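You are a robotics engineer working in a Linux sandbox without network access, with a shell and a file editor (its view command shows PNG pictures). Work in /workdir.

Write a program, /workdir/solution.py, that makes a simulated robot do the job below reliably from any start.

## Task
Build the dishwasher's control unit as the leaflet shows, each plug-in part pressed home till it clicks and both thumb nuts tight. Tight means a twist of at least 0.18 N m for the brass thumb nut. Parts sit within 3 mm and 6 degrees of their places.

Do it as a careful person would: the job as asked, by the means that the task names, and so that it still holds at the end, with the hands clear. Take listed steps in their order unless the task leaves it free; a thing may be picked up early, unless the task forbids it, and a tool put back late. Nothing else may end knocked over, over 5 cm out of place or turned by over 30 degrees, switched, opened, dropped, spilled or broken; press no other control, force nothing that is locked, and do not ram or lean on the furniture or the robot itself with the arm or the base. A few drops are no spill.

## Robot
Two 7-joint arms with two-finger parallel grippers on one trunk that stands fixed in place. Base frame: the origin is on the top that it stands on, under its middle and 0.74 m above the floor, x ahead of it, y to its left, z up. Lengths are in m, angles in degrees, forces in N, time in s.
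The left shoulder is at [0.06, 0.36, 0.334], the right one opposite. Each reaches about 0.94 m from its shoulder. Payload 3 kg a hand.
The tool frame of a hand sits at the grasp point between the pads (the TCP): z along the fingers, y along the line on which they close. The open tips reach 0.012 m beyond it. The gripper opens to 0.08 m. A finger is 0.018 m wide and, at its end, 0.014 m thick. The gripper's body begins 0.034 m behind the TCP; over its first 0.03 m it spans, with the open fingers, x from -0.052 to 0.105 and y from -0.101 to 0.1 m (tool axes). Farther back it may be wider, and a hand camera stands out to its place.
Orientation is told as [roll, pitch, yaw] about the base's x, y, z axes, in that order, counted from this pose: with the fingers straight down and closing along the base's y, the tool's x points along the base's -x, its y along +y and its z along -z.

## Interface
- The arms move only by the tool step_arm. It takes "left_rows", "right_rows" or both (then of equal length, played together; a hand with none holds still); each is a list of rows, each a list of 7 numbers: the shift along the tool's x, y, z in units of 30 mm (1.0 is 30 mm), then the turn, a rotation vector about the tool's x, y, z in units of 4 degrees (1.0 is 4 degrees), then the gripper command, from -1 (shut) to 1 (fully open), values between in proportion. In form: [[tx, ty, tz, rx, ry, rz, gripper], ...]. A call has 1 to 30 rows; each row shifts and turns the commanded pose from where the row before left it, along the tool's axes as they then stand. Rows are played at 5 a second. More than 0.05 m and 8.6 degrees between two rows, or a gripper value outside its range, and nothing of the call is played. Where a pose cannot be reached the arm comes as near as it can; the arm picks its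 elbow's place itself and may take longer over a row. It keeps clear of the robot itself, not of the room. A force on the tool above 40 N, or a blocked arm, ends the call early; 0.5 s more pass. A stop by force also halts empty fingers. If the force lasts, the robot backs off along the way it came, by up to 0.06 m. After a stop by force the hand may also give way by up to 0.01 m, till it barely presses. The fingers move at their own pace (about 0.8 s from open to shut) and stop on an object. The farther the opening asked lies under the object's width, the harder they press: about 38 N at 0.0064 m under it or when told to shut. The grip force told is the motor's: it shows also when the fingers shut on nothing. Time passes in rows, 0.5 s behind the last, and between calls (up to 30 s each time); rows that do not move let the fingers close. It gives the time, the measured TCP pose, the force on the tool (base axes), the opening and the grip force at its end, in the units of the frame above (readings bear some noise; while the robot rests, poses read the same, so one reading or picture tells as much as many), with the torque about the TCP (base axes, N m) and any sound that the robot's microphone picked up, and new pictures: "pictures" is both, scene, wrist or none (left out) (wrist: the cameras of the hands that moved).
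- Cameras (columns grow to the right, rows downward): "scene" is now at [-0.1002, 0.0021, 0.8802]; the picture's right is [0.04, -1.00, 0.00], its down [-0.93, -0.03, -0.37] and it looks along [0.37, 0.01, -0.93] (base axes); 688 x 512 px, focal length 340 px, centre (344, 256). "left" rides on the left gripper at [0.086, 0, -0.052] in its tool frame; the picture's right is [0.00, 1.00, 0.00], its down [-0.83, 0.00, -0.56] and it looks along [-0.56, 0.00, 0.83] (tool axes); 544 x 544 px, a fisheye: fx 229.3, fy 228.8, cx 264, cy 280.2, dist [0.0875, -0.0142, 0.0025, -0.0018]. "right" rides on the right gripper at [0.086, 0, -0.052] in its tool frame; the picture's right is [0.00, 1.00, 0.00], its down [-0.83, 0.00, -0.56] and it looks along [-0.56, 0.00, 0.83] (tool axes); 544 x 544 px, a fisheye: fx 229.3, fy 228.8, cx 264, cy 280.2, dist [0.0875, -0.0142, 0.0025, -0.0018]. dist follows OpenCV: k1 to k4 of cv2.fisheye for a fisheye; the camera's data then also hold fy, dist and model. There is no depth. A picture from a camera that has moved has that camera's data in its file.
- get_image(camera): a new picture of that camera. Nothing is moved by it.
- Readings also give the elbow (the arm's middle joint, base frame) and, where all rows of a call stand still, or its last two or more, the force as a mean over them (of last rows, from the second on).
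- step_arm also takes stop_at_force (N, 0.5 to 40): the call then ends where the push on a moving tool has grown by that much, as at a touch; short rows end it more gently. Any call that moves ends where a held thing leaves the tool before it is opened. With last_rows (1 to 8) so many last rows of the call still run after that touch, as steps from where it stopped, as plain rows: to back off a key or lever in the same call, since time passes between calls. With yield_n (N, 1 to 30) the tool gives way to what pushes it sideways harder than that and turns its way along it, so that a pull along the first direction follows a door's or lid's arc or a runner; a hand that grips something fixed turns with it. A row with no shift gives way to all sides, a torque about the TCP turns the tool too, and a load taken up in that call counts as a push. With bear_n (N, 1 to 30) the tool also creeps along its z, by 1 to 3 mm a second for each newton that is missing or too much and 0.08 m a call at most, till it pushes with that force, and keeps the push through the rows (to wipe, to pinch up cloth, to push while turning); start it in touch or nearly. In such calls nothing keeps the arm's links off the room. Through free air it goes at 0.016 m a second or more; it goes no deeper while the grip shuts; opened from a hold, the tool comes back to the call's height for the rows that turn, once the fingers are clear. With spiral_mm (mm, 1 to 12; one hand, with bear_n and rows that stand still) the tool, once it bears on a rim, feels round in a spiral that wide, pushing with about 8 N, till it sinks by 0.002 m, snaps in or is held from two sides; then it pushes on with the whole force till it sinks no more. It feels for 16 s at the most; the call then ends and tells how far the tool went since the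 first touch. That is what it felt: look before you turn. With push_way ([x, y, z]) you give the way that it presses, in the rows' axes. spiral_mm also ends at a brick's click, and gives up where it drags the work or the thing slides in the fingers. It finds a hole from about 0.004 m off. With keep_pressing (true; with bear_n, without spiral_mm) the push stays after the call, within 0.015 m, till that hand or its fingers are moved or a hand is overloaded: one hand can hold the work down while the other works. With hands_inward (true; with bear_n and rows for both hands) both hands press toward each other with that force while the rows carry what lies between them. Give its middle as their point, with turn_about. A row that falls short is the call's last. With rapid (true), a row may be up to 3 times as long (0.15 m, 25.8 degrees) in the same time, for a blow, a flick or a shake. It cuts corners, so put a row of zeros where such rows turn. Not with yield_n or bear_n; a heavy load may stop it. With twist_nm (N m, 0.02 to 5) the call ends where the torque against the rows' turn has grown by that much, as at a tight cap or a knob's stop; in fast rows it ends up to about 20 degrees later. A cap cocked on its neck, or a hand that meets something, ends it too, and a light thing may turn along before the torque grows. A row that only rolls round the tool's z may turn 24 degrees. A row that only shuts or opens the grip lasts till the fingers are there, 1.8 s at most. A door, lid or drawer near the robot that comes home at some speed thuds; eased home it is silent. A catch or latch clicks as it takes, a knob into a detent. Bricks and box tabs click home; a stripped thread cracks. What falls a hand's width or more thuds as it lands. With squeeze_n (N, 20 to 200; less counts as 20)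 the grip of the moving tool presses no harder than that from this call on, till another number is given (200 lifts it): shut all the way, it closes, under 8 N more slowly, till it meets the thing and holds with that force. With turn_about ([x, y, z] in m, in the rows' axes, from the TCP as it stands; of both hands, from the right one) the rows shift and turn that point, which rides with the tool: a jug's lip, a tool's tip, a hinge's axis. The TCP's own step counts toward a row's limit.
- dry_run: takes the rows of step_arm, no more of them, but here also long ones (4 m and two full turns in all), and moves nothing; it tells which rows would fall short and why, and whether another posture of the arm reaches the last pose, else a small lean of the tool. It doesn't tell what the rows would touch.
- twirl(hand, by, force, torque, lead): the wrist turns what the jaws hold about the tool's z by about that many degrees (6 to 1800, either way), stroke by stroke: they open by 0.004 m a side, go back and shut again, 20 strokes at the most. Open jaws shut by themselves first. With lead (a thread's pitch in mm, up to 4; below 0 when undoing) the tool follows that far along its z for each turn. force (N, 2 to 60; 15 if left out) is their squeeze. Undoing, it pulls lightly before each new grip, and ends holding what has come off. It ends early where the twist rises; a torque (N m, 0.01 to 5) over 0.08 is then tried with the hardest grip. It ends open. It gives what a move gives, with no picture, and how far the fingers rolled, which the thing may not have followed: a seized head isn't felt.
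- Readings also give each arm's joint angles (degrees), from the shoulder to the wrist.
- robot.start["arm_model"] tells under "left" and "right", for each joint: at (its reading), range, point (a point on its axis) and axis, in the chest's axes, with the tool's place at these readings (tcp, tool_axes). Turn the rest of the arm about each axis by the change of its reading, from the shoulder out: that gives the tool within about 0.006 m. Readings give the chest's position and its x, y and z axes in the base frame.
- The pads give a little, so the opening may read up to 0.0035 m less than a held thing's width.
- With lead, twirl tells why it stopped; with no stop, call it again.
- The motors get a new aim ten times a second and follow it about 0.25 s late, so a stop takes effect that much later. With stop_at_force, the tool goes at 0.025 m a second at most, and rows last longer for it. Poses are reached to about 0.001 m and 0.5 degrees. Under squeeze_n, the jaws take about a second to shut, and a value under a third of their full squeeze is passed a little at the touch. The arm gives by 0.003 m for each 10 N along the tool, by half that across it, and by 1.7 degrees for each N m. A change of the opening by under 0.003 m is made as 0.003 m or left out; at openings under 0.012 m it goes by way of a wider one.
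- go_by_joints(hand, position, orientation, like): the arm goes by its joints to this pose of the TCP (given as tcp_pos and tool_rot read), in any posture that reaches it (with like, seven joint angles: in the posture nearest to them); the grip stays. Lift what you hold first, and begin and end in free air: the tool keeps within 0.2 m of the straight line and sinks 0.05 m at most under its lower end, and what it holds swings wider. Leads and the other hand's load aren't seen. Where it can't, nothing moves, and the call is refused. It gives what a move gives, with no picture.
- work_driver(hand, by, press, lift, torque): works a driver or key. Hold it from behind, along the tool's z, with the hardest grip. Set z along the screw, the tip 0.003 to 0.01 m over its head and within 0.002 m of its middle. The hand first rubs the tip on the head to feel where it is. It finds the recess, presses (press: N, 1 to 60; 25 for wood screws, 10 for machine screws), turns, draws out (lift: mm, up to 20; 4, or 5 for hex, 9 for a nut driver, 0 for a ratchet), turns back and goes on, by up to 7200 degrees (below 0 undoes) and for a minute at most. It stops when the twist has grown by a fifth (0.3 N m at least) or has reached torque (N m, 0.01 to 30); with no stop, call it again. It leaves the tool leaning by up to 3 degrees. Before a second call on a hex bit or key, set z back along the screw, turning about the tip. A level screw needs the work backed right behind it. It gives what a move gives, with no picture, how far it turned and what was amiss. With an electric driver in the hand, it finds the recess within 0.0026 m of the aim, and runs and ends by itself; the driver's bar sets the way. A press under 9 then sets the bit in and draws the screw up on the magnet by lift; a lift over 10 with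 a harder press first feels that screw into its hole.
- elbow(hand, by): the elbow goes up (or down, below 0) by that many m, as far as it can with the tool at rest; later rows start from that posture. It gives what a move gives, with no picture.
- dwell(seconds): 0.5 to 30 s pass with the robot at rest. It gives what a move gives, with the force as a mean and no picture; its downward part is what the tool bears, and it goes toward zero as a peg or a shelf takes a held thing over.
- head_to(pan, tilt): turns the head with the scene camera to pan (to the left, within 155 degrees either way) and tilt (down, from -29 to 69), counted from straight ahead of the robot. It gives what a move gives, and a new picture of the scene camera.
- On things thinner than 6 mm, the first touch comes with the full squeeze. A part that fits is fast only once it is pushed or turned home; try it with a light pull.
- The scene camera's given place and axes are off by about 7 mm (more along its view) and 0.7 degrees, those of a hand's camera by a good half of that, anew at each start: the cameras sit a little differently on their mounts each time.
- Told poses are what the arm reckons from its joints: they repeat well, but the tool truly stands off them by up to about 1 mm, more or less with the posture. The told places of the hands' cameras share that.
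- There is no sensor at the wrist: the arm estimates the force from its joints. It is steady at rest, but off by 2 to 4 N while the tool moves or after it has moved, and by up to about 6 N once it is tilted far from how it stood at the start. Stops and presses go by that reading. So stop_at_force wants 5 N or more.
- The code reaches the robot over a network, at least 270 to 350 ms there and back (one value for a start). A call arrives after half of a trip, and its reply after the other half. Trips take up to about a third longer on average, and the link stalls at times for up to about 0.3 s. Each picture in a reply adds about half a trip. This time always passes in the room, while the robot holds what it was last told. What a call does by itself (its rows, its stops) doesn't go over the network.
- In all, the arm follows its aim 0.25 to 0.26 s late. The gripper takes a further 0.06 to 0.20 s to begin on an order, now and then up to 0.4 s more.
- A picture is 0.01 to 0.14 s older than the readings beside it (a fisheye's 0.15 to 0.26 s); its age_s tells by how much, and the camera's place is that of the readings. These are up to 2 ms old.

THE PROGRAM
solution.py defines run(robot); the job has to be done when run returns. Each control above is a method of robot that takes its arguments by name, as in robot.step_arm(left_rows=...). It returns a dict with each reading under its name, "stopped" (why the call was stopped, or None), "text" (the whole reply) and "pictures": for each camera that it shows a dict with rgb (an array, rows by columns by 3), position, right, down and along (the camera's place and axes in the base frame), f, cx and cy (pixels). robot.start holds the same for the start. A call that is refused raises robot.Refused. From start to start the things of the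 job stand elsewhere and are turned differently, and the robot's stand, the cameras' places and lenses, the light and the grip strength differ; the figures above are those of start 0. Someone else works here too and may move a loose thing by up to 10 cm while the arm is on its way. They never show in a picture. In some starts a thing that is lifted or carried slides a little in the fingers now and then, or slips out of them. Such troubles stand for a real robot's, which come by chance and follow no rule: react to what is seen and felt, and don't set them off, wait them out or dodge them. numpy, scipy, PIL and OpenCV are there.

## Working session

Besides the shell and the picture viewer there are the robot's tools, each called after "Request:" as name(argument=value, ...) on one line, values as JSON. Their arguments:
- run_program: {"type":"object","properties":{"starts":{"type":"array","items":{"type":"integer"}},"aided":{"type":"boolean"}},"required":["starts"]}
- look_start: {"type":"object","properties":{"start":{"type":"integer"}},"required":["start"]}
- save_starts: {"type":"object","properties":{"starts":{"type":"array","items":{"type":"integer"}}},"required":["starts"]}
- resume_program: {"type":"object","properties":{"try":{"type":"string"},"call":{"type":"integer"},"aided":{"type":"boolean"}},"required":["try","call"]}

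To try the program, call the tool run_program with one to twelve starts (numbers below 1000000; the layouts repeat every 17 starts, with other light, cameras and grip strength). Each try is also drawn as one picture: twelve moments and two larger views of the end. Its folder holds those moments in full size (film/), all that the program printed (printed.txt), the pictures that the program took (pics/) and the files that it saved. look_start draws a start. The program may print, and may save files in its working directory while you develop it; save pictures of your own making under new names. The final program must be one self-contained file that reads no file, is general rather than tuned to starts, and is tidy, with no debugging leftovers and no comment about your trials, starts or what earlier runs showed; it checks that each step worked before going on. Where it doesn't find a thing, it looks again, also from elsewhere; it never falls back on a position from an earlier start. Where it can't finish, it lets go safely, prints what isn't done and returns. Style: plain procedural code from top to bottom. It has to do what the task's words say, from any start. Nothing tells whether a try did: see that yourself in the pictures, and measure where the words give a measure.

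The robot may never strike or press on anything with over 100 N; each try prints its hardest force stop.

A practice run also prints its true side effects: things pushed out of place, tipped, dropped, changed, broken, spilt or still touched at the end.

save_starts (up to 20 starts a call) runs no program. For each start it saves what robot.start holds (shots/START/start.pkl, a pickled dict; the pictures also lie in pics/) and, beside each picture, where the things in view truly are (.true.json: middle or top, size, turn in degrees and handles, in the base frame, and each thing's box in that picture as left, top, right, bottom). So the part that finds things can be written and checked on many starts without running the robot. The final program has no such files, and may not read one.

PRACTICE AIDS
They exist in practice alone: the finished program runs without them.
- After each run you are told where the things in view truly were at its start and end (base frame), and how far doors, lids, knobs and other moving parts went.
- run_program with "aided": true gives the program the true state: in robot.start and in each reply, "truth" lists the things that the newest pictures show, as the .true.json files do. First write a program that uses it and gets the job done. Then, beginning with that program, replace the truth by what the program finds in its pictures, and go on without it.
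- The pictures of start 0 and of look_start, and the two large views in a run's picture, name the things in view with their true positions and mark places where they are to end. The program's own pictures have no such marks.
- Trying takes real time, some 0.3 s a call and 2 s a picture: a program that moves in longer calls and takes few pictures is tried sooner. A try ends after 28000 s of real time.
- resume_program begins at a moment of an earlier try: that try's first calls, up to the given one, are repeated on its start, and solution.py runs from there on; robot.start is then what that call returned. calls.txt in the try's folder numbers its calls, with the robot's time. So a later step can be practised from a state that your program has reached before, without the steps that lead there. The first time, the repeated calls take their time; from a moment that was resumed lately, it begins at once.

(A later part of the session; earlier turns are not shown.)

```bash
cd /workdir && cat src/50_pictures.py src/55_board.py src/62_astray.py
```

```text
# ---------------------------------------------------------------- pictures

LENS_RADIUS = 262
MASK_STEP = 4


def take_picture(hand):
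    """A picture of a hand's camera, with the robot's shape at that moment."""
    shot = world["robot"].get_image(camera=hand)["pictures"][hand]
    return picture_from(shot, hand, {side: joints(side) for side in HANDS}, opening(hand))


def picture_from(shot, hand, postures_, width):
    u, _, vt = np.linalg.svd(np.array([shot["right"], shot["down"], shot["along"]]).T)
    arms = np.r_[arm_solids(hand, postures_[hand])[:-5], whole_arm(OTHER[hand], postures_[OTHER[hand]])]
    own = placed(np.r_[PALM[:2], fingers(width)], *frames(hand, postures_[hand])[6])
    light = np.log(cv2.GaussianBlur(np.asarray(shot["rgb"], np.float32), (0, 0), 0.6) + 8)
    return dict(hand=hand, joints=postures_[hand], robot=np.r_[arms, own], light=light,
                place=np.array(shot["position"]), axes=u @ vt, focus=np.array([shot["f"], shot["fy"]]),
                centre=np.array([shot["cx"], shot["cy"]]), lens=np.r_[shot["dist"][::-1], 1.0])


def camera(picture, mount=None):
    """The camera's place and axes, corrected for how it sits on its mount (mm and degrees)."""
    mount = world["mount"][picture["hand"]] if mount is None else mount
    return picture["place"] + picture["axes"] @ mount[:3] * MM, picture["axes"] @ spin(mount[3:])


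def project(picture, points, mount=None):
    eye, axes = camera(picture, mount)
    v = (points - eye) @ axes
    r = np.hypot(v[..., 0], v[..., 1]) + 1e-12
    angle = np.minimum(np.arctan2(r, v[..., 2]), 1.6)
    scale = angle * np.polyval(picture["lens"], angle * angle) / r
    return picture["centre"] + picture["focus"] * v[..., :2] * scale[..., None]


def sample(image, pixels):
    """The image's values at pixels given in an array of any shape."""
    flat = pixels.reshape(-1, 2).astype(np.float32)
    rows = np.resize(flat, (len(flat) // 512 + 1, 512, 2))
    values = cv2.remap(image, rows, None, cv2.INTER_LINEAR).reshape((-1,) + image.shape[2:])
    return values[:len(flat)].reshape(pixels.shape[:-1] + image.shape[2:])


def open_view(picture):
    """An image that is 1 where neither the robot nor the leaflet hides the table."""
    if picture.get("screens") != len(screens()):
        height, width = picture["light"].shape[:2]
        pixels = lattice(np.arange(1.5, height, MASK_STEP), np.arange(1.5, width, MASK_STEP))[:, ::-1]
        v = (pixels - picture["centre"]) / picture["focus"]
        angles = np.linspace(0, 1.6, 200)
        angle = np.interp(norm(v), angles * np.polyval(picture["lens"], angles * angles), angles)
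        eye, axes = camera(picture)
        rays = np.c_[v * (np.sin(angle) / norm(v))[:, None], np.cos(angle)] @ axes.T
        ends = eye + rays * ((eye[2] - 0.005) / np.maximum(-rays[:, 2], 0.1))[:, None]
        free = ~hidden(eye, ends, np.r_[picture["robot"], screens()])
        free &= norm(pixels - np.array([width, height]) / 2) < LENS_RADIUS
        free = cv2.erode(free.reshape(height // MASK_STEP, -1).astype(np.float32), np.ones((3, 3)))
        picture.update(open=cv2.resize(free, (width, height)), screens=len(screens()))
    return picture["open"]


def sees(picture, points):
    return sample(open_view(picture), project(picture, points)) > 0.5


def blur(image, sigma):
    return cv2.GaussianBlur(image, (0, 0), sigma)


def weighted_median(values, weights):
    """Along the first axis."""
    order = values.argsort(0)
    total = np.take_along_axis(np.broadcast_to(weights, values.shape), order, 0).cumsum(0)
    middle = (total < total[-1] / 2).sum(0, keepdims=True)
    return np.take_along_axis(values, np.take_along_axis(order, middle, 0), 0)[0]


def best_of(score, start, steps, rounds):
    """Climbs from start to the best nearby values, in steps that shrink."""
    offsets = lattice(*[[0, -1, 1] if step else [0] for step in steps]) * steps
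    best, shrunk = np.array(start, float), 0
    for _ in range(4 * rounds):
        scores = score(best + offsets / 2 ** shrunk)
        best = best + offsets[scores.argmax()] / 2 ** shrunk
        shrunk += scores.argmax() == 0
        if shrunk == rounds:
            break
    return best, scores.max()


def spread(spots, points):
    """Points of a thing's own frame in the base frame, for each of its spots (x, y, yaw)."""
    return points @ turn(2, spots[:, 2]).transpose(0, 2, 1) + (spots * [1, 1, 0])[:, None]


# ---------------------------------------------------------------- finding the board and the leaflet

# Bright dots on the board, in mm: its vias, and the four contacts in each socket.
VIAS = [(13.0, 64.9), (9.4, 58.8), (75.3, 64.5), (57.4, 40.4), (53.9, 25.8), (-64.0, 34.3), (-40.3, 33.7),
        (-28.7, 30.4), (-94.0, 28.4), (-43.2, 20.6), (-19.1, 23.0), (18.1, 23.6), (-47.7, 9.7), (-57.6, 5.7),
        (-96.1, 3.5), (-3.8, 4.8), (57.1, -3.1), (47.8, -7.0), (2.4, -23.1), (39.7, -29.4), (-19.0, -33.1),
        (10.8, -42.5), (3.3, -48.0), (-62.5, -49.5), (46.9, -54.3), (41.5, -57.9), (41.3, -63.0), (44.2, -68.6),
        (97.6, -37.1), (100.0, -50.1), (-74.6, -28.8)]
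CONTACTS = {"buzzer": (3.2, 3.4), "capacitor": (4.0, 4.4), "program module": (3.4, 10.8), "small relay": (4.4, 6.9),
            "heater relay": (6.2, 7.9), "yellow fuse": (2.8, 6.8), "red fuse": (2.8, 6.8),
            "blue jumper": (3.2, 5.4), "white jumper": (3.2, 5.4)}
DOTS = np.array([(u, v, BOARD_TOP / MM) for u, v in VIAS + [
    (u + du, v + dv) for kind, (a, b) in CONTACTS.items() for u, v in KINDS[kind]["seats"]
    for du in (-a, a) for dv in (-b, b)]]) * MM
WORK_AREA = ((-0.26, 0.78), (-0.7, 0.7))


def table_grid(area, step, height):
    xs, ys = np.arange(*area[0], step), np.arange(*area[1], step)
    return lattice(xs, ys, [height]).reshape(len(xs), len(ys), 3)


def sharpness(picture, points):
    """How much a picture counts at these points: more where it is near and looks down steeply."""
    way = camera(picture)[0] - points
    return sees(picture, points) * way[..., 2] / norm(way) ** 3


def green_patch(pictures):
    """Where the green circuit board lies, but for a half turn; None if it isn't seen."""
    step = 3 * MM
    grid = table_grid(WORK_AREA, step, BOARD_TOP)
    colours = np.array([sample(picture["light"], project(picture, grid)) for picture in pictures])
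    weights = np.array([sharpness(picture, grid) for picture in pictures])
    green = weighted_median(colours[..., 1] - colours[..., ::2].max(-1), weights) * weights.any(0)
    green = np.clip(green - np.median(green[green > -0.1]), 0, 0.3).astype(np.float32)
    middle = grid.reshape(-1, 3)[blur(green, 0.06 / step).argmax()] * [1, 1, 0]
    inside = lattice(np.linspace(-0.111, 0.111, 24), np.linspace(-0.076, 0.076, 18), [0])
    border = inside[(abs(inside[:, :2]) > [0.11, 0.075]).any(1)]

    def contrast(spots):
        inner, outer = (sample(green, (spread(spots, border * scale) - grid[0, 0])[..., 1::-1] / step)
                        for scale in ([1, 1, 1], [1.07, 1.11, 1]))
        return (inner - outer).mean(1)

    spots = middle + lattice(np.arange(-0.04, 0.041, 0.005), np.arange(-0.04, 0.041, 0.005), np.arange(0, 180, 3.0))
    spot, score = best_of(contrast, spots[contrast(spots).argmax()], [0.003, 0.003, 1.5], 2)
    return spot if score > 0.07 else None


def find_dots(picture, spot, reach, slack):
    """Matches the board's dots, first as a whole within reach, then each within slack.

    Gives how well they match, which of them were found, and their pixels."""
    step = 0.4 * MM
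    grid = table_grid([(-size - 2 * reach - slack, size + 2 * reach + slack) for size in (0.105, 0.075)], step, BOARD_TOP)
    places = spread(spot[None], grid.reshape(-1, 3)).reshape(grid.shape)
    flat = sample(picture["light"], project(picture, places))[..., 0]
    bright = blur(flat, 2.2) - blur(flat, 4.0)
    capped = np.clip(bright, -0.05, 0.08)
    dots = spread(spot[None], DOTS)[0]
    shown = np.flatnonzero(sees(picture, dots) & ~hidden(camera(picture)[0], dots, opaque_parts()))
    far, near, warps = round(reach / step), round(slack / step) + 1, int(reach / 0.003)
    best, cells = -np.inf, None
    for stretch, twist in 0.012 * lattice(*[np.arange(-warps, warps + 1)] * 2):
        warped = DOTS[shown, :2] @ [[1 + stretch, twist], [-twist, 1 + stretch]]
        centres = np.round((warped - grid[0, 0, :2]) / step).astype(int)
        votes = sum((capped[i - far:i + far + 1, j - far:j + far + 1] for i, j in centres), np.zeros((1, 1)))
        if votes.max() > best:
            best, cells = votes.max(), centres + np.unravel_index(votes.argmax(), votes.shape) - far
    found, points = [], []
    for k, (a, b) in zip(shown, cells):
        w = bright[a - near:a + near + 1, b - near:b + near + 1]
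        i, j = np.unravel_index(w.argmax(), w.shape)
        if 0 < min(i, j) and max(i, j) < 2 * near and w[i, j] > 0.03:
            fine = [(v[0] - v[2]) / (2 * (v[0] + v[2] - 2 * v[1]) - 1e-9)
                    for v in (w[i - 1:i + 2, j], w[i, j - 1:j + 2])]
            found.append(k)
            points.append(grid[a + i - near, b + j - near] + np.r_[fine, 0] * step)
    return best, np.array(found, int), project(picture, spread(spot[None], np.reshape(points, (-1, 3)))[0])


def right_way_round(pictures, spot):
    return max((spot, spot + [0, 0, 180]), key=lambda s: sum(find_dots(p, s, 0.016, 0.001)[0] for p in pictures))


def calibrate(near, far, spot):
    """Finds together where the board lies and how both cameras sit. Tells whether the dots agree."""
    spot = right_way_round(near[::2], spot)
    x = np.r_[world["mount"]["left"], world["mount"]["right"], spot / [MM, MM, 1]]
    for pictures, reach, slack, scale in ((near, 0.018, 0.002, 1.0), (near, 0.006, 0.002, 0.6),
                                          (near + far, 0.01, 0.002, 1.0), (near + far, 0.004, 0.0016, 0.5)):
        matches = [(picture, *find_dots(picture, spot, reach, slack)[1:]) for picture in pictures]
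        matches = [match for match in matches if len(match[1]) > 25]

        def misses(x):
            dots = spread(x[None, 12:] * [MM, MM, 1], DOTS)[0]
            return np.concatenate([(project(picture, dots[k], x[6 * HANDS.index(picture["hand"]):][:6]) - pixels).ravel()
                                   for picture, k, pixels in matches] + [x[:12] * 0.05])

        fit = least_squares(misses, x, loss="cauchy", f_scale=scale, max_nfev=30)
        x, spot = fit.x, fit.x[12:] * [MM, MM, 1]
        world["mount"] = {"left": x[:6], "right": x[6:12]}
    world["board"] = spot
    return np.mean(abs(fit.fun) < 1) > 0.7 and len(fit.fun) > 60 * len(near)


def locate_board(picture, spot, reach=0.005):
    """The board's spot as this one picture shows it near the given one, or None."""
    fewest, yaw = 6 if reach < 0.006 else 10, spot[2]
    for slack in (0.002, 0.0012):
        _, k, pixels = find_dots(picture, spot, reach, slack)
        if len(k) < fewest:
            return None

        def misses(x):
            return np.r_[(project(picture, spread(x[None] * [MM, MM, 1], DOTS[k])[0]) - pixels).ravel(), x[2] - yaw]

        fit = least_squares(misses, spot / [MM, MM, 1], loss="cauchy", f_scale=0.7)
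        spot, reach = fit.x * [MM, MM, 1], 0.001
    good = (norm(fit.fun[:-1].reshape(-1, 2)) < 1.3).sum()
    return spot if good >= max(fewest, 0.55 * len(k)) else None


def find_leaflet(pictures):
    """Where the leaflet stands: its white margin has to be brighter than what lies just outside."""
    length, width = LEAFLET_SIZE
    along, across = np.linspace(0.08, 0.92, 7), np.linspace(-0.44, 0.44, 8)

    def outline(gap):
        flat = [(a * length, s * (width / 2 + gap)) for a in along for s in (-1, 1)]
        flat += [(x, a * width) for a in across for x in (-gap, length + gap)]
        return np.c_[flat, np.zeros(len(flat))] @ turn(1, -LEAFLET_SLOPE).T

    def contrast(spots, gap):
        inner, outer, total = spread(spots, outline(-gap)), spread(spots, outline(gap)), 0
        front = apply(turn(2, spots[:, 2]) @ turn(1, -LEAFLET_SLOPE), UP)
        for picture in pictures:
            grey, a, b = picture["light"][..., 1], project(picture, inner), project(picture, outer)
            facing = np.einsum("ni,ni->n", camera(picture)[0] - spots * [1, 1, 0], front) > 0.05
            rise = np.clip(sample(grey, a) - sample(grey, b), -0.4, 0.4)
            total = total + facing * (rise * sample(open_view(picture), a) * sample(open_view(picture), b)).sum(1)
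        return total

    ranges, bearings, yaws = lattice(np.arange(0.3, 0.7, 0.014), np.arange(-70, 70, 1.8), np.arange(-45, 46, 4.5)).T
    spots = np.c_[ranges * np.cos(np.radians(bearings)), ranges * np.sin(np.radians(bearings)), bearings + yaws]
    rough = [best_of(lambda s: contrast(s, 0.007), spot, [0.006, 0.006, 2], 2)
             for spot in spots[np.argsort(-contrast(spots, 0.016))[:12]]]
    spot, score = best_of(lambda s: contrast(s, 0.003), max(rough, key=lambda r: r[1])[0], [0.002, 0.002, 0.5], 2)
    return spot if score > 15 else None


# ---------------------------------------------------------------- finding a part that fell on the board

CHANGE_STEP = 1.0 * MM
CHANGE_GRID = table_grid(((-0.25, 0.25), (-0.2, 0.2)), CHANGE_STEP, RIM_TOP)


def change_map(kind, old, new):
    """Where a picture shows something of this kind's colour that the old one of the bare board didn't.

    Gives that (0 to 1) and whether it can be told, as an image in the level of the sockets' rims."""
    views, known = [], 1
    for picture, board, parts in ((old, *world["at_first"]), (new, world["board"], opaque_parts())):
        places = spread(board[None], CHANGE_GRID.reshape(-1, 3)).reshape(CHANGE_GRID.shape)
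        views.append(blur(sample(picture["light"], project(picture, places)), 1.0) @ SPLIT.astype(np.float32))
        coarse = places[1::2, 1::2]
        free = ~hidden(camera(picture)[0], coarse.reshape(-1, 3), swollen(parts, 0.002))
        free = free.reshape(coarse.shape[:2]) & sees(picture, coarse)
        known = known * cv2.resize(free.astype(np.float32), places.shape[1::-1])
    before, after = views
    before += np.median((after - before)[known > 0.5], 0)
    change = np.min([norm((after - np.roll(before, shift, (0, 1))) * [1, 1, 0.6])
                     for shift in lattice([-1, 0, 1], [-1, 0, 1])], 0)
    table = (known > 0.5) & (abs(CHANGE_GRID[..., :2]) > [0.15, 0.09]).any(-1)
    alike = np.exp(-tint_miss(kind, after - np.median(after[table], 0)) ** 2 / 18)
    return np.dstack([np.clip(change / 0.15 - 0.5, 0, 1) * alike * known, known]).astype(np.float32)


def newness(changes, points):
    """How far the pictures agree that something new is at these points."""
    p, R = flat_pose(world["board"])
    total = 0
    for picture, change in changes:
        eye = camera(picture)[0]
        level = eye + (points - eye) * (eye[2] - RIM_TOP) / np.maximum(eye[2] - points[..., 2:], 0.02)
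        total = total + sample(change, ((level - p) @ R - CHANGE_GRID[0, 0])[..., 1::-1] / CHANGE_STEP)
    return total[..., 0] / (total[..., 1] + 1)


def stray_pose(kind, changes):
    """The pose of a part that lies anyhow on or against the board, and how well it fits the pictures."""
    inside = lattice(*[[-0.36, 0, 0.36]] * 3) * size_of(kind) * (0.8 if KINDS[kind]["round"] else 1)
    places = on_board(lattice(np.arange(-0.17, 0.17, 0.004), np.arange(-0.115, 0.115, 0.004), np.arange(0.01, 0.11, 0.004)))
    places = places[np.argsort(-newness(changes, places))[:3000]]
    ball = lattice(*[[-1, 0, 1]] * 3) * 0.3 * size_of(kind).mean()
    middle = places[newness(changes, places[:, None] + ball).mean(1).argmax()]
    pictures = clearest([picture for picture, _ in changes], middle, 7)
    others = np.r_[TABLE, part_solids(), placed(BOARD[[0, 2, 3]], *flat_pose(world["board"]))]

    def merit(p, R, blur_px):
        sums, lengths = np.sum([edge_evidence(kind, p, R, picture, blur_px) for picture in pictures], 0)
        points = p[:, None] + inside @ R.transpose(0, 2, 1)
        sunk = np.maximum(-distances(points.reshape(-1, 3), swollen(others, 0.002)).min(1), 0)
        return sums / (lengths + 5) + 2 * newness(changes, points).mean(1) - 800 * sunk.reshape(len(p), -1).mean(1)

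    random, best = np.random.default_rng(1), []
    p, R = middle + random.normal(size=(6000, 3)) * 0.004, Rotation.random(6000, random_state=1).as_matrix()
    p[:1500], R[:1500] = p[:1500], turn(2, random.uniform(0, 360, 1500)) @ np.tile(list(RESTS.values()), (500, 1, 1))
    for spread_, kept, blur_px in ((1, 60, 2.5), (0.6, 30, 2), (0.4, 20, 1.5), (0.25, 10, 1), (0.12, 5, 1), (0, 1, 1)):
        merits = merit(p, R, blur_px)
        best = np.argsort(-merits)[:kept]
        noise = random.normal(size=(2, 2400, 3)) * spread_ * (np.arange(2400) >= kept)[:, None]
        p, R = np.resize(p[best], (2400, 3)) + 0.003 * noise[0], spin(10 * noise[1]) @ np.resize(R[best], (2400, 3, 3))
    return p[0], R[0], merits.max(), newness(changes, p[0] + inside @ R[0].T).mean()
```

```bash
cd /workdir && cat src/60_parts.py src/65_looking.py
```

```text
# ---------------------------------------------------------------- finding the parts

# The ways a part can rest, by which of its axes is upright.
RESTS = {"standing": EYE, "lying": turn(1, 90), "on edge": turn(0, 90)}
SPLIT = np.array([[1, -1, 0], [0, -1, 1], [1 / 3, 1 / 3, 1 / 3]]).T


def any_rest(kind):
    return ["standing"] if kind == "guard" else list(RESTS)[:2 if KINDS[kind]["round"] else 3]


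def outline(kind, eyes):
    """Short stretches of a body's edges in its own frame, as seen from each eye.

    Gives their middles, their half lengths as vectors and whether they are in sight."""
    half = size_of(kind) / 2
    if KINDS[kind]["round"]:
        bearing = np.arctan2(eyes[:, 1:2], eyes[:, :1])
        grazing = np.arccos(np.minimum(half[0] / np.maximum(norm(eyes[:, :2]), 1e-6), 1))[:, None]
        rim, side = np.tile(np.arange(12) * np.pi / 6, 2), np.repeat([-1, 1], 3)
        angle = bearing + np.c_[np.broadcast_to(rim, (len(eyes), 24)), side * grazing]
        level = np.r_[np.repeat([-1, 1], 12), np.tile([-2 / 3, 0, 2 / 3], 2)]
        radial = np.stack([np.cos(angle), np.sin(angle), 0 * angle], -1)
        stretch = np.cross(UP, radial) * half[0] * np.pi / 12
        stretch[:, 24:] = UP * half[2] / 3
        shown = (level[:24] * eyes[:, 2:] > half[2]) | (np.cos(rim) > np.cos(grazing))
        return radial * half[0] + level[:, None] * half[2] * UP, stretch, np.c_[shown, np.tile(grazing > 0, 6)]
    edges = [(np.roll([t, a, b], i), EYE[i]) for i in range(3) for a in (-1, 1) for b in (-1, 1) for t in (-0.6, 0, 0.6)]
    middles, ways = np.array(edges).transpose(1, 0, 2)
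    shown = ((middles * eyes[:, None] > half) & (abs(middles) == 1)).any(-1)
    return middles * half, ways * half * 0.3, shown


def edge_evidence(kind, p, R, picture, blur_px=1.0):
    """For each pose: how strongly the picture shows the part's edges, summed and as a mean."""
    eye = camera(picture)[0]
    middles, stretches, shown = outline(kind, np.einsum("nji,nj->ni", R, eye - p))
    keep = shown.any(0)
    middles = p[:, None] + middles[..., keep, :] @ R.transpose(0, 2, 1)
    centre = project(picture, middles)
    along = project(picture, middles + stretches[..., keep, :] @ R.transpose(0, 2, 1)) - centre
    length = norm(along) + 1e-6
    across = along[..., ::-1] * [blur_px, -blur_px] / length[..., None]
    rise = sum(sample(picture["light"], centre + t * along + across) - sample(picture["light"], centre + t * along - across)
               for t in (-0.5, 0.5)) / 2
    weight = shown[:, keep] * length * sample(open_view(picture), centre)
    total = (np.log1p(norm(rise) / 0.12) * weight).sum(1)
    return total, weight.sum(1)


def tint(picture, p, R, half):
    """The colour of what fills this box, against the table round it (log of the ratio)."""
    inside = p + (lattice(*[[-0.6, 0, 0.6]] * 3) * half) @ R.T
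    ring = p * [1, 1, 0] + apply(turn(2, np.arange(0, 360, 9)), [norm(half) + 0.016, 0, 0])
    inside, ring = inside[sees(picture, inside)], ring[sees(picture, ring)]
    if len(inside) < 14 or len(ring) < 10:
        return None
    body, table = (sample(picture["light"], project(picture, points)) for points in (inside, ring))
    return np.median(body @ SPLIT, 0) - np.median(table @ SPLIT, 0)


def edge_map(pictures, grid):
    """Sharp edges on which the pictures agree in this level, as vectors of twice their angle."""
    total, weights = 0, 0
    for picture in pictures:
        flat = sample(picture["light"], project(picture, grid))
        fine = blur(flat, 0.7) - blur(flat, 3)
        gx, gy = (cv2.Sobel(fine, -1, *way, scale=1 / 8) for way in ((0, 1), (1, 0)))
        xx, xy, yy = (np.einsum("ijk,ijk->ij", a, b) for a, b in ((gx, gx), (gx, gy), (gy, gy)))
        weight = cv2.resize(sharpness(picture, grid[::3, ::3]), xx.shape[::-1])
        total, weights = total + np.dstack([xx - yy, 2 * xy]) * (weight / (xx + yy + 0.03 ** 2))[..., None], weights + weight
    return (total / (weights[..., None] + 1.5)).astype(np.float32)


def likely_spots(kind, rest, pictures, area, maps):
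    """The spots where the outline of the part's upper face shows best, each with how well."""
    step = 2 * MM
    half = abs(RESTS[rest]) @ size_of(kind) / 2
    upright_round = KINDS[kind]["round"] and rest == "standing"
    level = round(half[2] * (1 if KINDS[kind]["round"] and not upright_round else 2) / 0.004) * 0.004
    grid = table_grid(area, step, level)
    if level not in maps:
        maps[level] = edge_map(pictures, grid)
    edges = maps[level]
    angles = np.repeat([0, 90, 180, 270], 4) + np.tile([-33, -11, 11, 33], 4)
    rim = apply(turn(2, angles), [1, 0, 0])
    if not upright_round:
        angles, rim = np.repeat([0, 90, 180, 270], 4), rim / abs(rim).max(1)[:, None]
    best, yaws = np.zeros(edges.shape[:2], np.float32), np.zeros(edges.shape[:2])
    for yaw in [0] if upright_round else range(0, 180, 12):
        sides = np.zeros((4,) + best.shape, np.float32)
        for k, (point, angle) in enumerate(zip(rim * half @ turn(2, yaw).T / step, np.radians(2 * (angles + yaw)))):
            across = edges @ np.float32([np.cos(angle), np.sin(angle)])
            sides[k // 4] += cv2.warpAffine(across, np.array([[1, 0, -point[1]], [0, 1, -point[0]]]), best.shape[::-1])
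        score = np.sqrt(np.maximum(sides / 4, 0)).mean(0) ** 2
        yaws[score > best], best = yaw, np.maximum(best, score)
    peaks = (best == cv2.dilate(best, np.ones((11, 11)))) & (best > 0.08)
    spots = np.c_[grid[peaks][:, :2], yaws[peaks], best[peaks]][np.argsort(-best[peaks])]
    return spots[distances(np.c_[spots[:, :2], 0 * spots[:, 0]] + 0.005 * UP, np.r_[STAND, furnishings()]).min(1) > 0.002]


def resting(kind, rest, spots):
    """The poses of a part that rests on the table in this way at each spot."""
    height = extent(kind, rest)[2] / 2 + PLATE[2] * (kind == "guard")
    return np.c_[spots[:, :2], np.full(len(spots), height)], turn(2, spots[:, 2]) @ rest


def clearest(pictures, p, count):
    weights = np.array([sharpness(picture, p[None])[0] for picture in pictures])
    return [pictures[i] for i in np.argsort(-weights)[:count] if weights[i] > 0.25 * weights.max()]


def tint_miss(kind, tints):
    """How far colours are from the part's, in units of its usual scatter."""
    usual = np.array(KINDS[kind]["tint"])
    scatter = np.r_[np.full(2, 0.07 + 0.16 * norm(usual[:2])), 0.65 if KINDS[kind]["round"] else 0.4]
    return norm((tints - usual) / scatter)


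def colour_miss(kind, p, R, pictures):
    tints = [t for t in (tint(picture, p, R, size_of(kind) / 2) for picture in pictures) if t is not None]
    return tint_miss(kind, np.median(tints, 0)) if tints else 9.0


def fit_spot(kind, rest, spot, pictures, reach=0.003):
    """Shifts and turns a resting part till its edges fit best. Gives the spot and their mean strength."""
    def strength(spots, blur_px=1.0):
        sums, lengths = np.sum([edge_evidence(kind, *resting(kind, rest, spots), picture, blur_px)
                                for picture in pictures], 0)
        return sums / (lengths + 5)

    turning = 0 if KINDS[kind]["round"] and abs(rest[2, 2]) > 0.5 else 1
    shifts = np.arange(-reach, reach + 1e-6, 0.0015)
    spots = spot + lattice(shifts, shifts, np.arange(-8, 9, 4) if turning else [0])
    return best_of(strength, spots[strength(spots, 1.6).argmax()], [0.0006, 0.0006, 2 * turning], 3)


def top_evidence(kind, p, R, picture, others):
    """How well the picture shows the place of the part's top, and how much it looks like the top (0 to 1)."""
    mark, half = KINDS[kind]["mark"], size_of(kind) / 2
    rows = np.linspace(-0.4, 0.4, 5) * half[0] * (not mark["proud"] and not KINDS[kind]["round"])
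    on, left, right = (p + lattice(rows, np.multiply(places, MM), [half[2] + mark["proud"] * MM]) @ R.T for places in (
        np.r_[mark["on"], np.negative(mark["on"])], mark["off"], np.negative(mark["off"])))
    eye = camera(picture)[0]
    way = eye - on.mean(0)
    quality = (0.7 if mark["proud"] else way @ R[:, 2] / norm(way)) / norm(way)
    body = placed(shape_of(kind)[:1 if mark["proud"] else 0], p, R)
    if not sees(picture, on).all() or hidden(eye, on, np.r_[others, body]).any():
        return 0.0, 0.0
    shifts = np.array([-1, 0, 1])[:, None, None] * MM * R[:, 1]
    on, left, right = (sample(picture["light"], project(picture, points + shifts)).mean(1) @ mark["gain"]
                       for points in (on, left, right))
    return np.clip((quality - 1.7) / 2, 0, 1), mark["base"] + (on - np.maximum(left, right)).max()


def spot_of(part):
    """A part's pose as a spot on the table and the way it rests there."""
    return np.r_[part["p"][:2], 0], part["R"]


def sightings(kinds, rests, pictures, area):
    """Where parts of these kinds seem to be, the best first, as (merit, kind, p, R)."""
    found, maps = [], {}
    for kind in kinds:
        for rest in rests(kind):
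            for *spot, match in likely_spots(kind, rest, pictures, area, maps)[:90 if kind == "capacitor" else 20]:
                (p,), (R,) = resting(kind, RESTS[rest], np.array([spot]))
                best = clearest(pictures, p, 6)
                miss = colour_miss(kind, p, R, best)
                if miss < 4 and match + 0.1 * (kind == "capacitor") > 0.2 + 0.04 * miss:
                    spot, strength = fit_spot(kind, RESTS[rest], np.array(spot), best[:4], 0.0045)
                    (p,), (R,) = resting(kind, RESTS[rest], spot[None])
                    found.append((match + 0.4 * strength - 0.1 * miss + 0.2 * (kind == "capacitor"), kind, p, R))
    return sorted(found, key=lambda sighting: -sighting[0])


def is_wanted(kind, p, R):
    """Whether a part of this kind is missing, and nothing else is known to be at this place."""
    return (any(part["kind"] == kind for part in missing_parts())
            and clearance(placed(shape_of(kind, 0), p, R), np.r_[part_solids(), furnishings()]) > -0.007)


def adopt(found, since):
    """Gives the clear sightings to the parts that are missing."""
    for merit, kind, p, R in found:
        if merit > 0.88 and is_wanted(kind, p, R):
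            part = min((part for part in missing_parts() if part["kind"] == kind),
                       key=lambda part: norm(part.get("p", p + UP) - p))
            part.update(state="loose", p=p, R=R, margin=3.0, top_known=KINDS[kind]["mark"] is None, since=since,
                        sought=False, fell=False)
            part.setdefault("home", p)
            note("found", kind, p, R[:, 2].round(1), round(merit, 2))


def look_alikes(kind, R):
    """The ways a part may rest that are hard to tell from this one, which comes first."""
    yaw = heading(R[:, abs(R[2]).argmin()] if not KINDS[kind]["round"] else R[:, 2])
    yaws = np.arange(0, 180, 20 if KINDS[kind]["round"] and abs(R[2, 2]) > 0.7 else 90) + yaw
    ways = [R]
    for rest in (turn(2, yaw) @ RESTS[name] for name in any_rest(kind) for yaw in yaws):
        same = [abs(rest.T @ way).diagonal()[2 * KINDS[kind]["round"]:].min() > 0.99 for way in ways]
        if abs(extent(kind, rest)[2] - extent(kind, R)[2]) < 0.005 and not any(same):
            ways.append(rest)
    return ways


def read_top(part, pictures):
    """Settles how the part rests and which way its top points, as far as the pictures tell.

    Gives the possible poses, the likeliest first."""
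    kind, (spot, believed) = part["kind"], spot_of(part)
    near = [picture for picture in pictures if norm(camera(picture)[0] - part["p"]) < 0.3]
    near = clearest(near, part["p"], 6) if near else []
    others, options = np.r_[part_solids(part), furnishings()], []
    for rest in look_alikes(kind, believed):
        fitted, strength = fit_spot(kind, rest, spot, near or clearest(pictures, part["p"], 4))
        alone = [resting(kind, rest, fit_spot(kind, rest, fitted, [picture], 0.0015)[0][None]) for picture in near]
        (p,), (R,) = resting(kind, rest, fitted[None])
        merit = 2.5 * strength - 0.3 * (abs(p[2] - part["p"][2]) > 0.0003)
        for flip in (EYE, turn(1, 180)):
            seen, likeness = np.reshape([top_evidence(kind, q[0], S[0] @ flip, picture, others)
                                         for picture, (q, S) in zip(near, alone)], (-1, 2)).T
            marked = seen @ (likeness.clip(0, 1) - 0.5)
            options.append(dict(score=merit + marked, marked=marked, seen=seen.sum(), p=p, R=R @ flip))
    options.sort(key=lambda option: -option["score"])
    best = options[0]
    rival = next(option for option in options if abs(option["R"].T @ best["R"]).diagonal().min() < 0.8
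                 and not KINDS[kind]["round"] or option["R"][:, 2] @ best["R"][:, 2] < 0.8)
    part.update(p=best["p"], R=best["R"], top_known=best["marked"] > 0.3 and best["score"] - rival["score"] > 0.35)
    return options


# ---------------------------------------------------------------- looking round and keeping track

# For the left camera, mirrored for the right: the place looked at (x, y), the yaw and the dip of the view.
SURVEY = ((0.52, 0.42, 0, 80), (0.56, 0.14, 0, 75), (0.36, 0.02, -90, 85), (0.3, 0.25, -45, 88),
          (0.13, 0.08, -110, 85), (-0.02, 0.14, -110, 80), (0.27, 0.47, 60, 85))
# Distance, dip and yaw of the views of the board that show how a camera sits.
BOARD_VIEWS = ((0.26, 85, -45), (0.19, 62, -130), (0.19, 62, -45), (0.19, 62, 40), (0.2, 88, 0))
SIDE = {"left": 1, "right": -1}
NEARBY_YAWS = np.array([0, -15, 15, -30, 30])
ALL_YAWS = np.arange(0, 360, 30)
AS_DELIVERED = {kind: ["standing"] if kind in ("buzzer", "heater relay", "spacer", "guard", "thumb nut") else ["lying"]
                for kind in KINDS}


def loose_parts():
    return [part for part in world["parts"] if part["state"] == "loose"]


def missing_parts():
    return [part for part in world["parts"] if part["state"] == "missing"]


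def missing_kinds():
    return sorted({part["kind"] for part in missing_parts()})


def pictures_since(number):
    return [picture for picture in world["pictures"] if picture["number"] >= number]


def in_plain_sight(part, picture):
    corners = part["p"] + (lattice(*[[-0.4, 0.4]] * 3) * size_of(part["kind"])) @ part["R"].T
    others = np.r_[part_solids(part), furnishings(), loads()]
    return sees(picture, corners).all() and not hidden(camera(picture)[0], corners, others).any()


def look(hand):
    """Takes a picture, and marks the parts as missing that it should show but doesn't."""
    picture = take_picture(hand)
    picture["number"] = world["taken"]
    world.update(taken=world["taken"] + 1, pictures=world["pictures"][-29:] + [picture])
    for part in loose_parts():
        if norm(camera(picture)[0] - part["p"]) < 0.33 and in_plain_sight(part, picture):
            spot, rest = spot_of(part)
            if fit_spot(part["kind"], rest, spot, [picture])[1] < 0.8:
                part["state"] = "missing"
                note("gone", part["kind"], part["p"])
    return picture


def look_at(target, ranges, dips, yaws, hands=HANDS):
    """Takes a camera to where it sees the target, and gives its picture; None if there is no such place."""
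    for hand, q in viewpoint(target, ranges, dips, yaws, hands)[:8]:
        if travel(hand, q):
            return look(hand)
    return None


def survey(shift=0.0):
    """Pictures of the whole table from above."""
    first = world["taken"]
    for hand in sorted(HANDS, key=lambda hand: hand != world["active"]):
        for x, y, yaw, dip in SURVEY:
            look_at(np.array([x + shift, SIDE[hand] * (y + shift), 0]), (0.4, 0.43, 0.46), (dip, dip - 10),
                    SIDE[hand] * (yaw + NEARBY_YAWS), (hand,))
    return pictures_since(first)


def look_around(centre, distance, hands=HANDS):
    """Pictures of one place from above and from three sides."""
    first = world["taken"]
    for yaw in (-100, 0, 100):
        look_at(centre * [1, 1, 0], (distance, distance + 0.05), (72, 85, 60), yaw + 1.5 * NEARBY_YAWS, hands)
    return pictures_since(first)


def set_board(spot):
    """Notes where the board lies, and with it the parts on it."""
    (p0, R0), (p1, R1) = flat_pose(world["board"]), flat_pose(spot)
    for part in world["parts"]:
        if part["state"] == "fitted":
            part.update(p=p1 + R1 @ R0.T @ (part["p"] - p0), R=R1 @ R0.T @ part["R"])
    world["board"] = spot


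def find_board_again(hands=HANDS):
    for distance in (0.28, 0.36):
        pictures = look_around(on_board([0, 0, 0]), distance, hands)
        patch = green_patch(pictures) if pictures else None
        if patch is not None:
            patch[2] = world["board"][2] + (patch[2] - world["board"][2] + 90) % 180 - 90
        for start in [world["board"]] + ([] if patch is None else [patch, patch + [0, 0, 180]]):
            for picture in pictures:
                spot = locate_board(picture, start, 0.012)
                if spot is not None:
                    set_board(spot)
                    return True
    return False


def take_stock():
    """Finds the leaflet, the board and the parts, and how the cameras sit. Tells whether it can go on."""
    for shift in (0, 0.04, -0.04):
        first = world["taken"]
        world["leaflet"] = None
        pictures = survey(shift)
        leaflet = find_leaflet(pictures)
        world.update(leaflet=leaflet, board=np.zeros(3))
        board = None if leaflet is None else green_patch(pictures)
        if board is None:
            continue
        world["board"] = board
        for hand in sorted(HANDS, key=lambda hand: hand != world["active"]):
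            for distance, dip, yaw in BOARD_VIEWS:
                look_at(on_board([0, 0, BOARD_TOP]), distance + np.array([0, 0.03, 0.06]),
                        (dip, dip + (10 if dip < 80 else -10)), SIDE[hand] * (yaw + NEARBY_YAWS), (hand,))
        world["bare_board"] = pictures_since(first)[len(pictures):]
        if calibrate(world["bare_board"], pictures, board):
            world["leaflet"] = None
            again = find_leaflet(pictures)
            world["leaflet"] = leaflet if again is None else again
            adopt(sightings(KINDS, AS_DELIVERED.get, pictures_since(first), WORK_AREA), first)
            world["at_first"] = world["board"], part_solids()
            return True
    return False


def search_table(place, distance):
    """Looks for the missing parts on the table round this place."""
    first = world["taken"]
    pictures = look_around(place, distance)
    area = [(x - 0.6 * distance - 0.03, x + 0.6 * distance + 0.03) for x in place[:2]]
    if pictures:
        adopt(sightings(missing_kinds(), any_rest, pictures, area), first)


def search_everywhere(shift):
    """Looks over the whole table for the missing parts, and then more closely where one may be."""
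    first = world["taken"]
    found = sightings(missing_kinds(), any_rest, survey(shift), WORK_AREA)
    adopt(found, first)
    for _, kind, p, R in [sighting for sighting in found if is_wanted(*sighting[1:])][:4]:
        if is_wanted(kind, p, R):
            search_table(p, 0.24)


def search_board(part):
    """Looks for a missing part on the board, by comparing it with the pictures of the bare board."""
    pairs = []
    for old in sorted(world["bare_board"], key=lambda picture: picture["hand"] != world["active"]):
        hand, q = old["hand"], old["joints"]
        if clearance(whole_arm(hand, q)[5:], surroundings(hand)) > 0.004 and travel(hand, q):
            pairs.append((old, look(hand)))
    if len(pairs) < 3:
        return
    spots = [spot for spot in (locate_board(new, world["board"], 0.012) for _, new in pairs) if spot is not None]
    if spots:
        set_board(np.median(spots, 0))
    p, R, merit, filled = stray_pose(part["kind"], [(new, change_map(part["kind"], old, new)) for old, new in pairs])
    note("stray", part["kind"], p, R[:, 2].round(2), round(merit, 2), round(filled, 2), [new["number"] for _, new in pairs])
    if filled > 0.25:
        part.update(state="astray", p=p, R=R, margin=2.0)


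def find_missing(kind=None):
    """Looks for the missing parts near where they were, and everywhere while one of this kind is needed."""
    for part in missing_parts():
        if part["state"] == "missing" and "p" in part and (not part.get("sought") or part["kind"] == kind):
            part["sought"] = True
            search_table(part["p"], 0.24)
            if part["state"] == "missing" and part.get("fell"):
                search_board(part)
            if part["state"] == "missing":
                search_table(part["p"], 0.3)
    for shift in (0.03, -0.03):
        if any(kind in (None, part["kind"]) for part in missing_parts()):
            search_everywhere(shift)


def inspect(part):
    """Looks at a part from more sides till it is clear which way its top points."""
    viewed = []
    for _ in range(5):
        options = read_top(part, pictures_since(part["since"]))
        if part["top_known"] or part["state"] != "loose":
            break
        picture = None
        for option in sorted(options, key=lambda option: option["seen"] > 0.8):
            top = option["R"][:, 2]
            if picture is None and top[2] > -0.7 and not any(top @ way > 0.7 for way in viewed):
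                viewed.append(top)
                dips, yaws = ((65, 80), ALL_YAWS) if top[2] > 0.7 else ((42, 52, 62), heading(-top) + 1.5 * NEARBY_YAWS)
                picture = look_at(part["p"], (0.14, 0.17, 0.21), dips, yaws)
        if picture is None or part["state"] != "loose":
            break
    part["top_known"] = True
```

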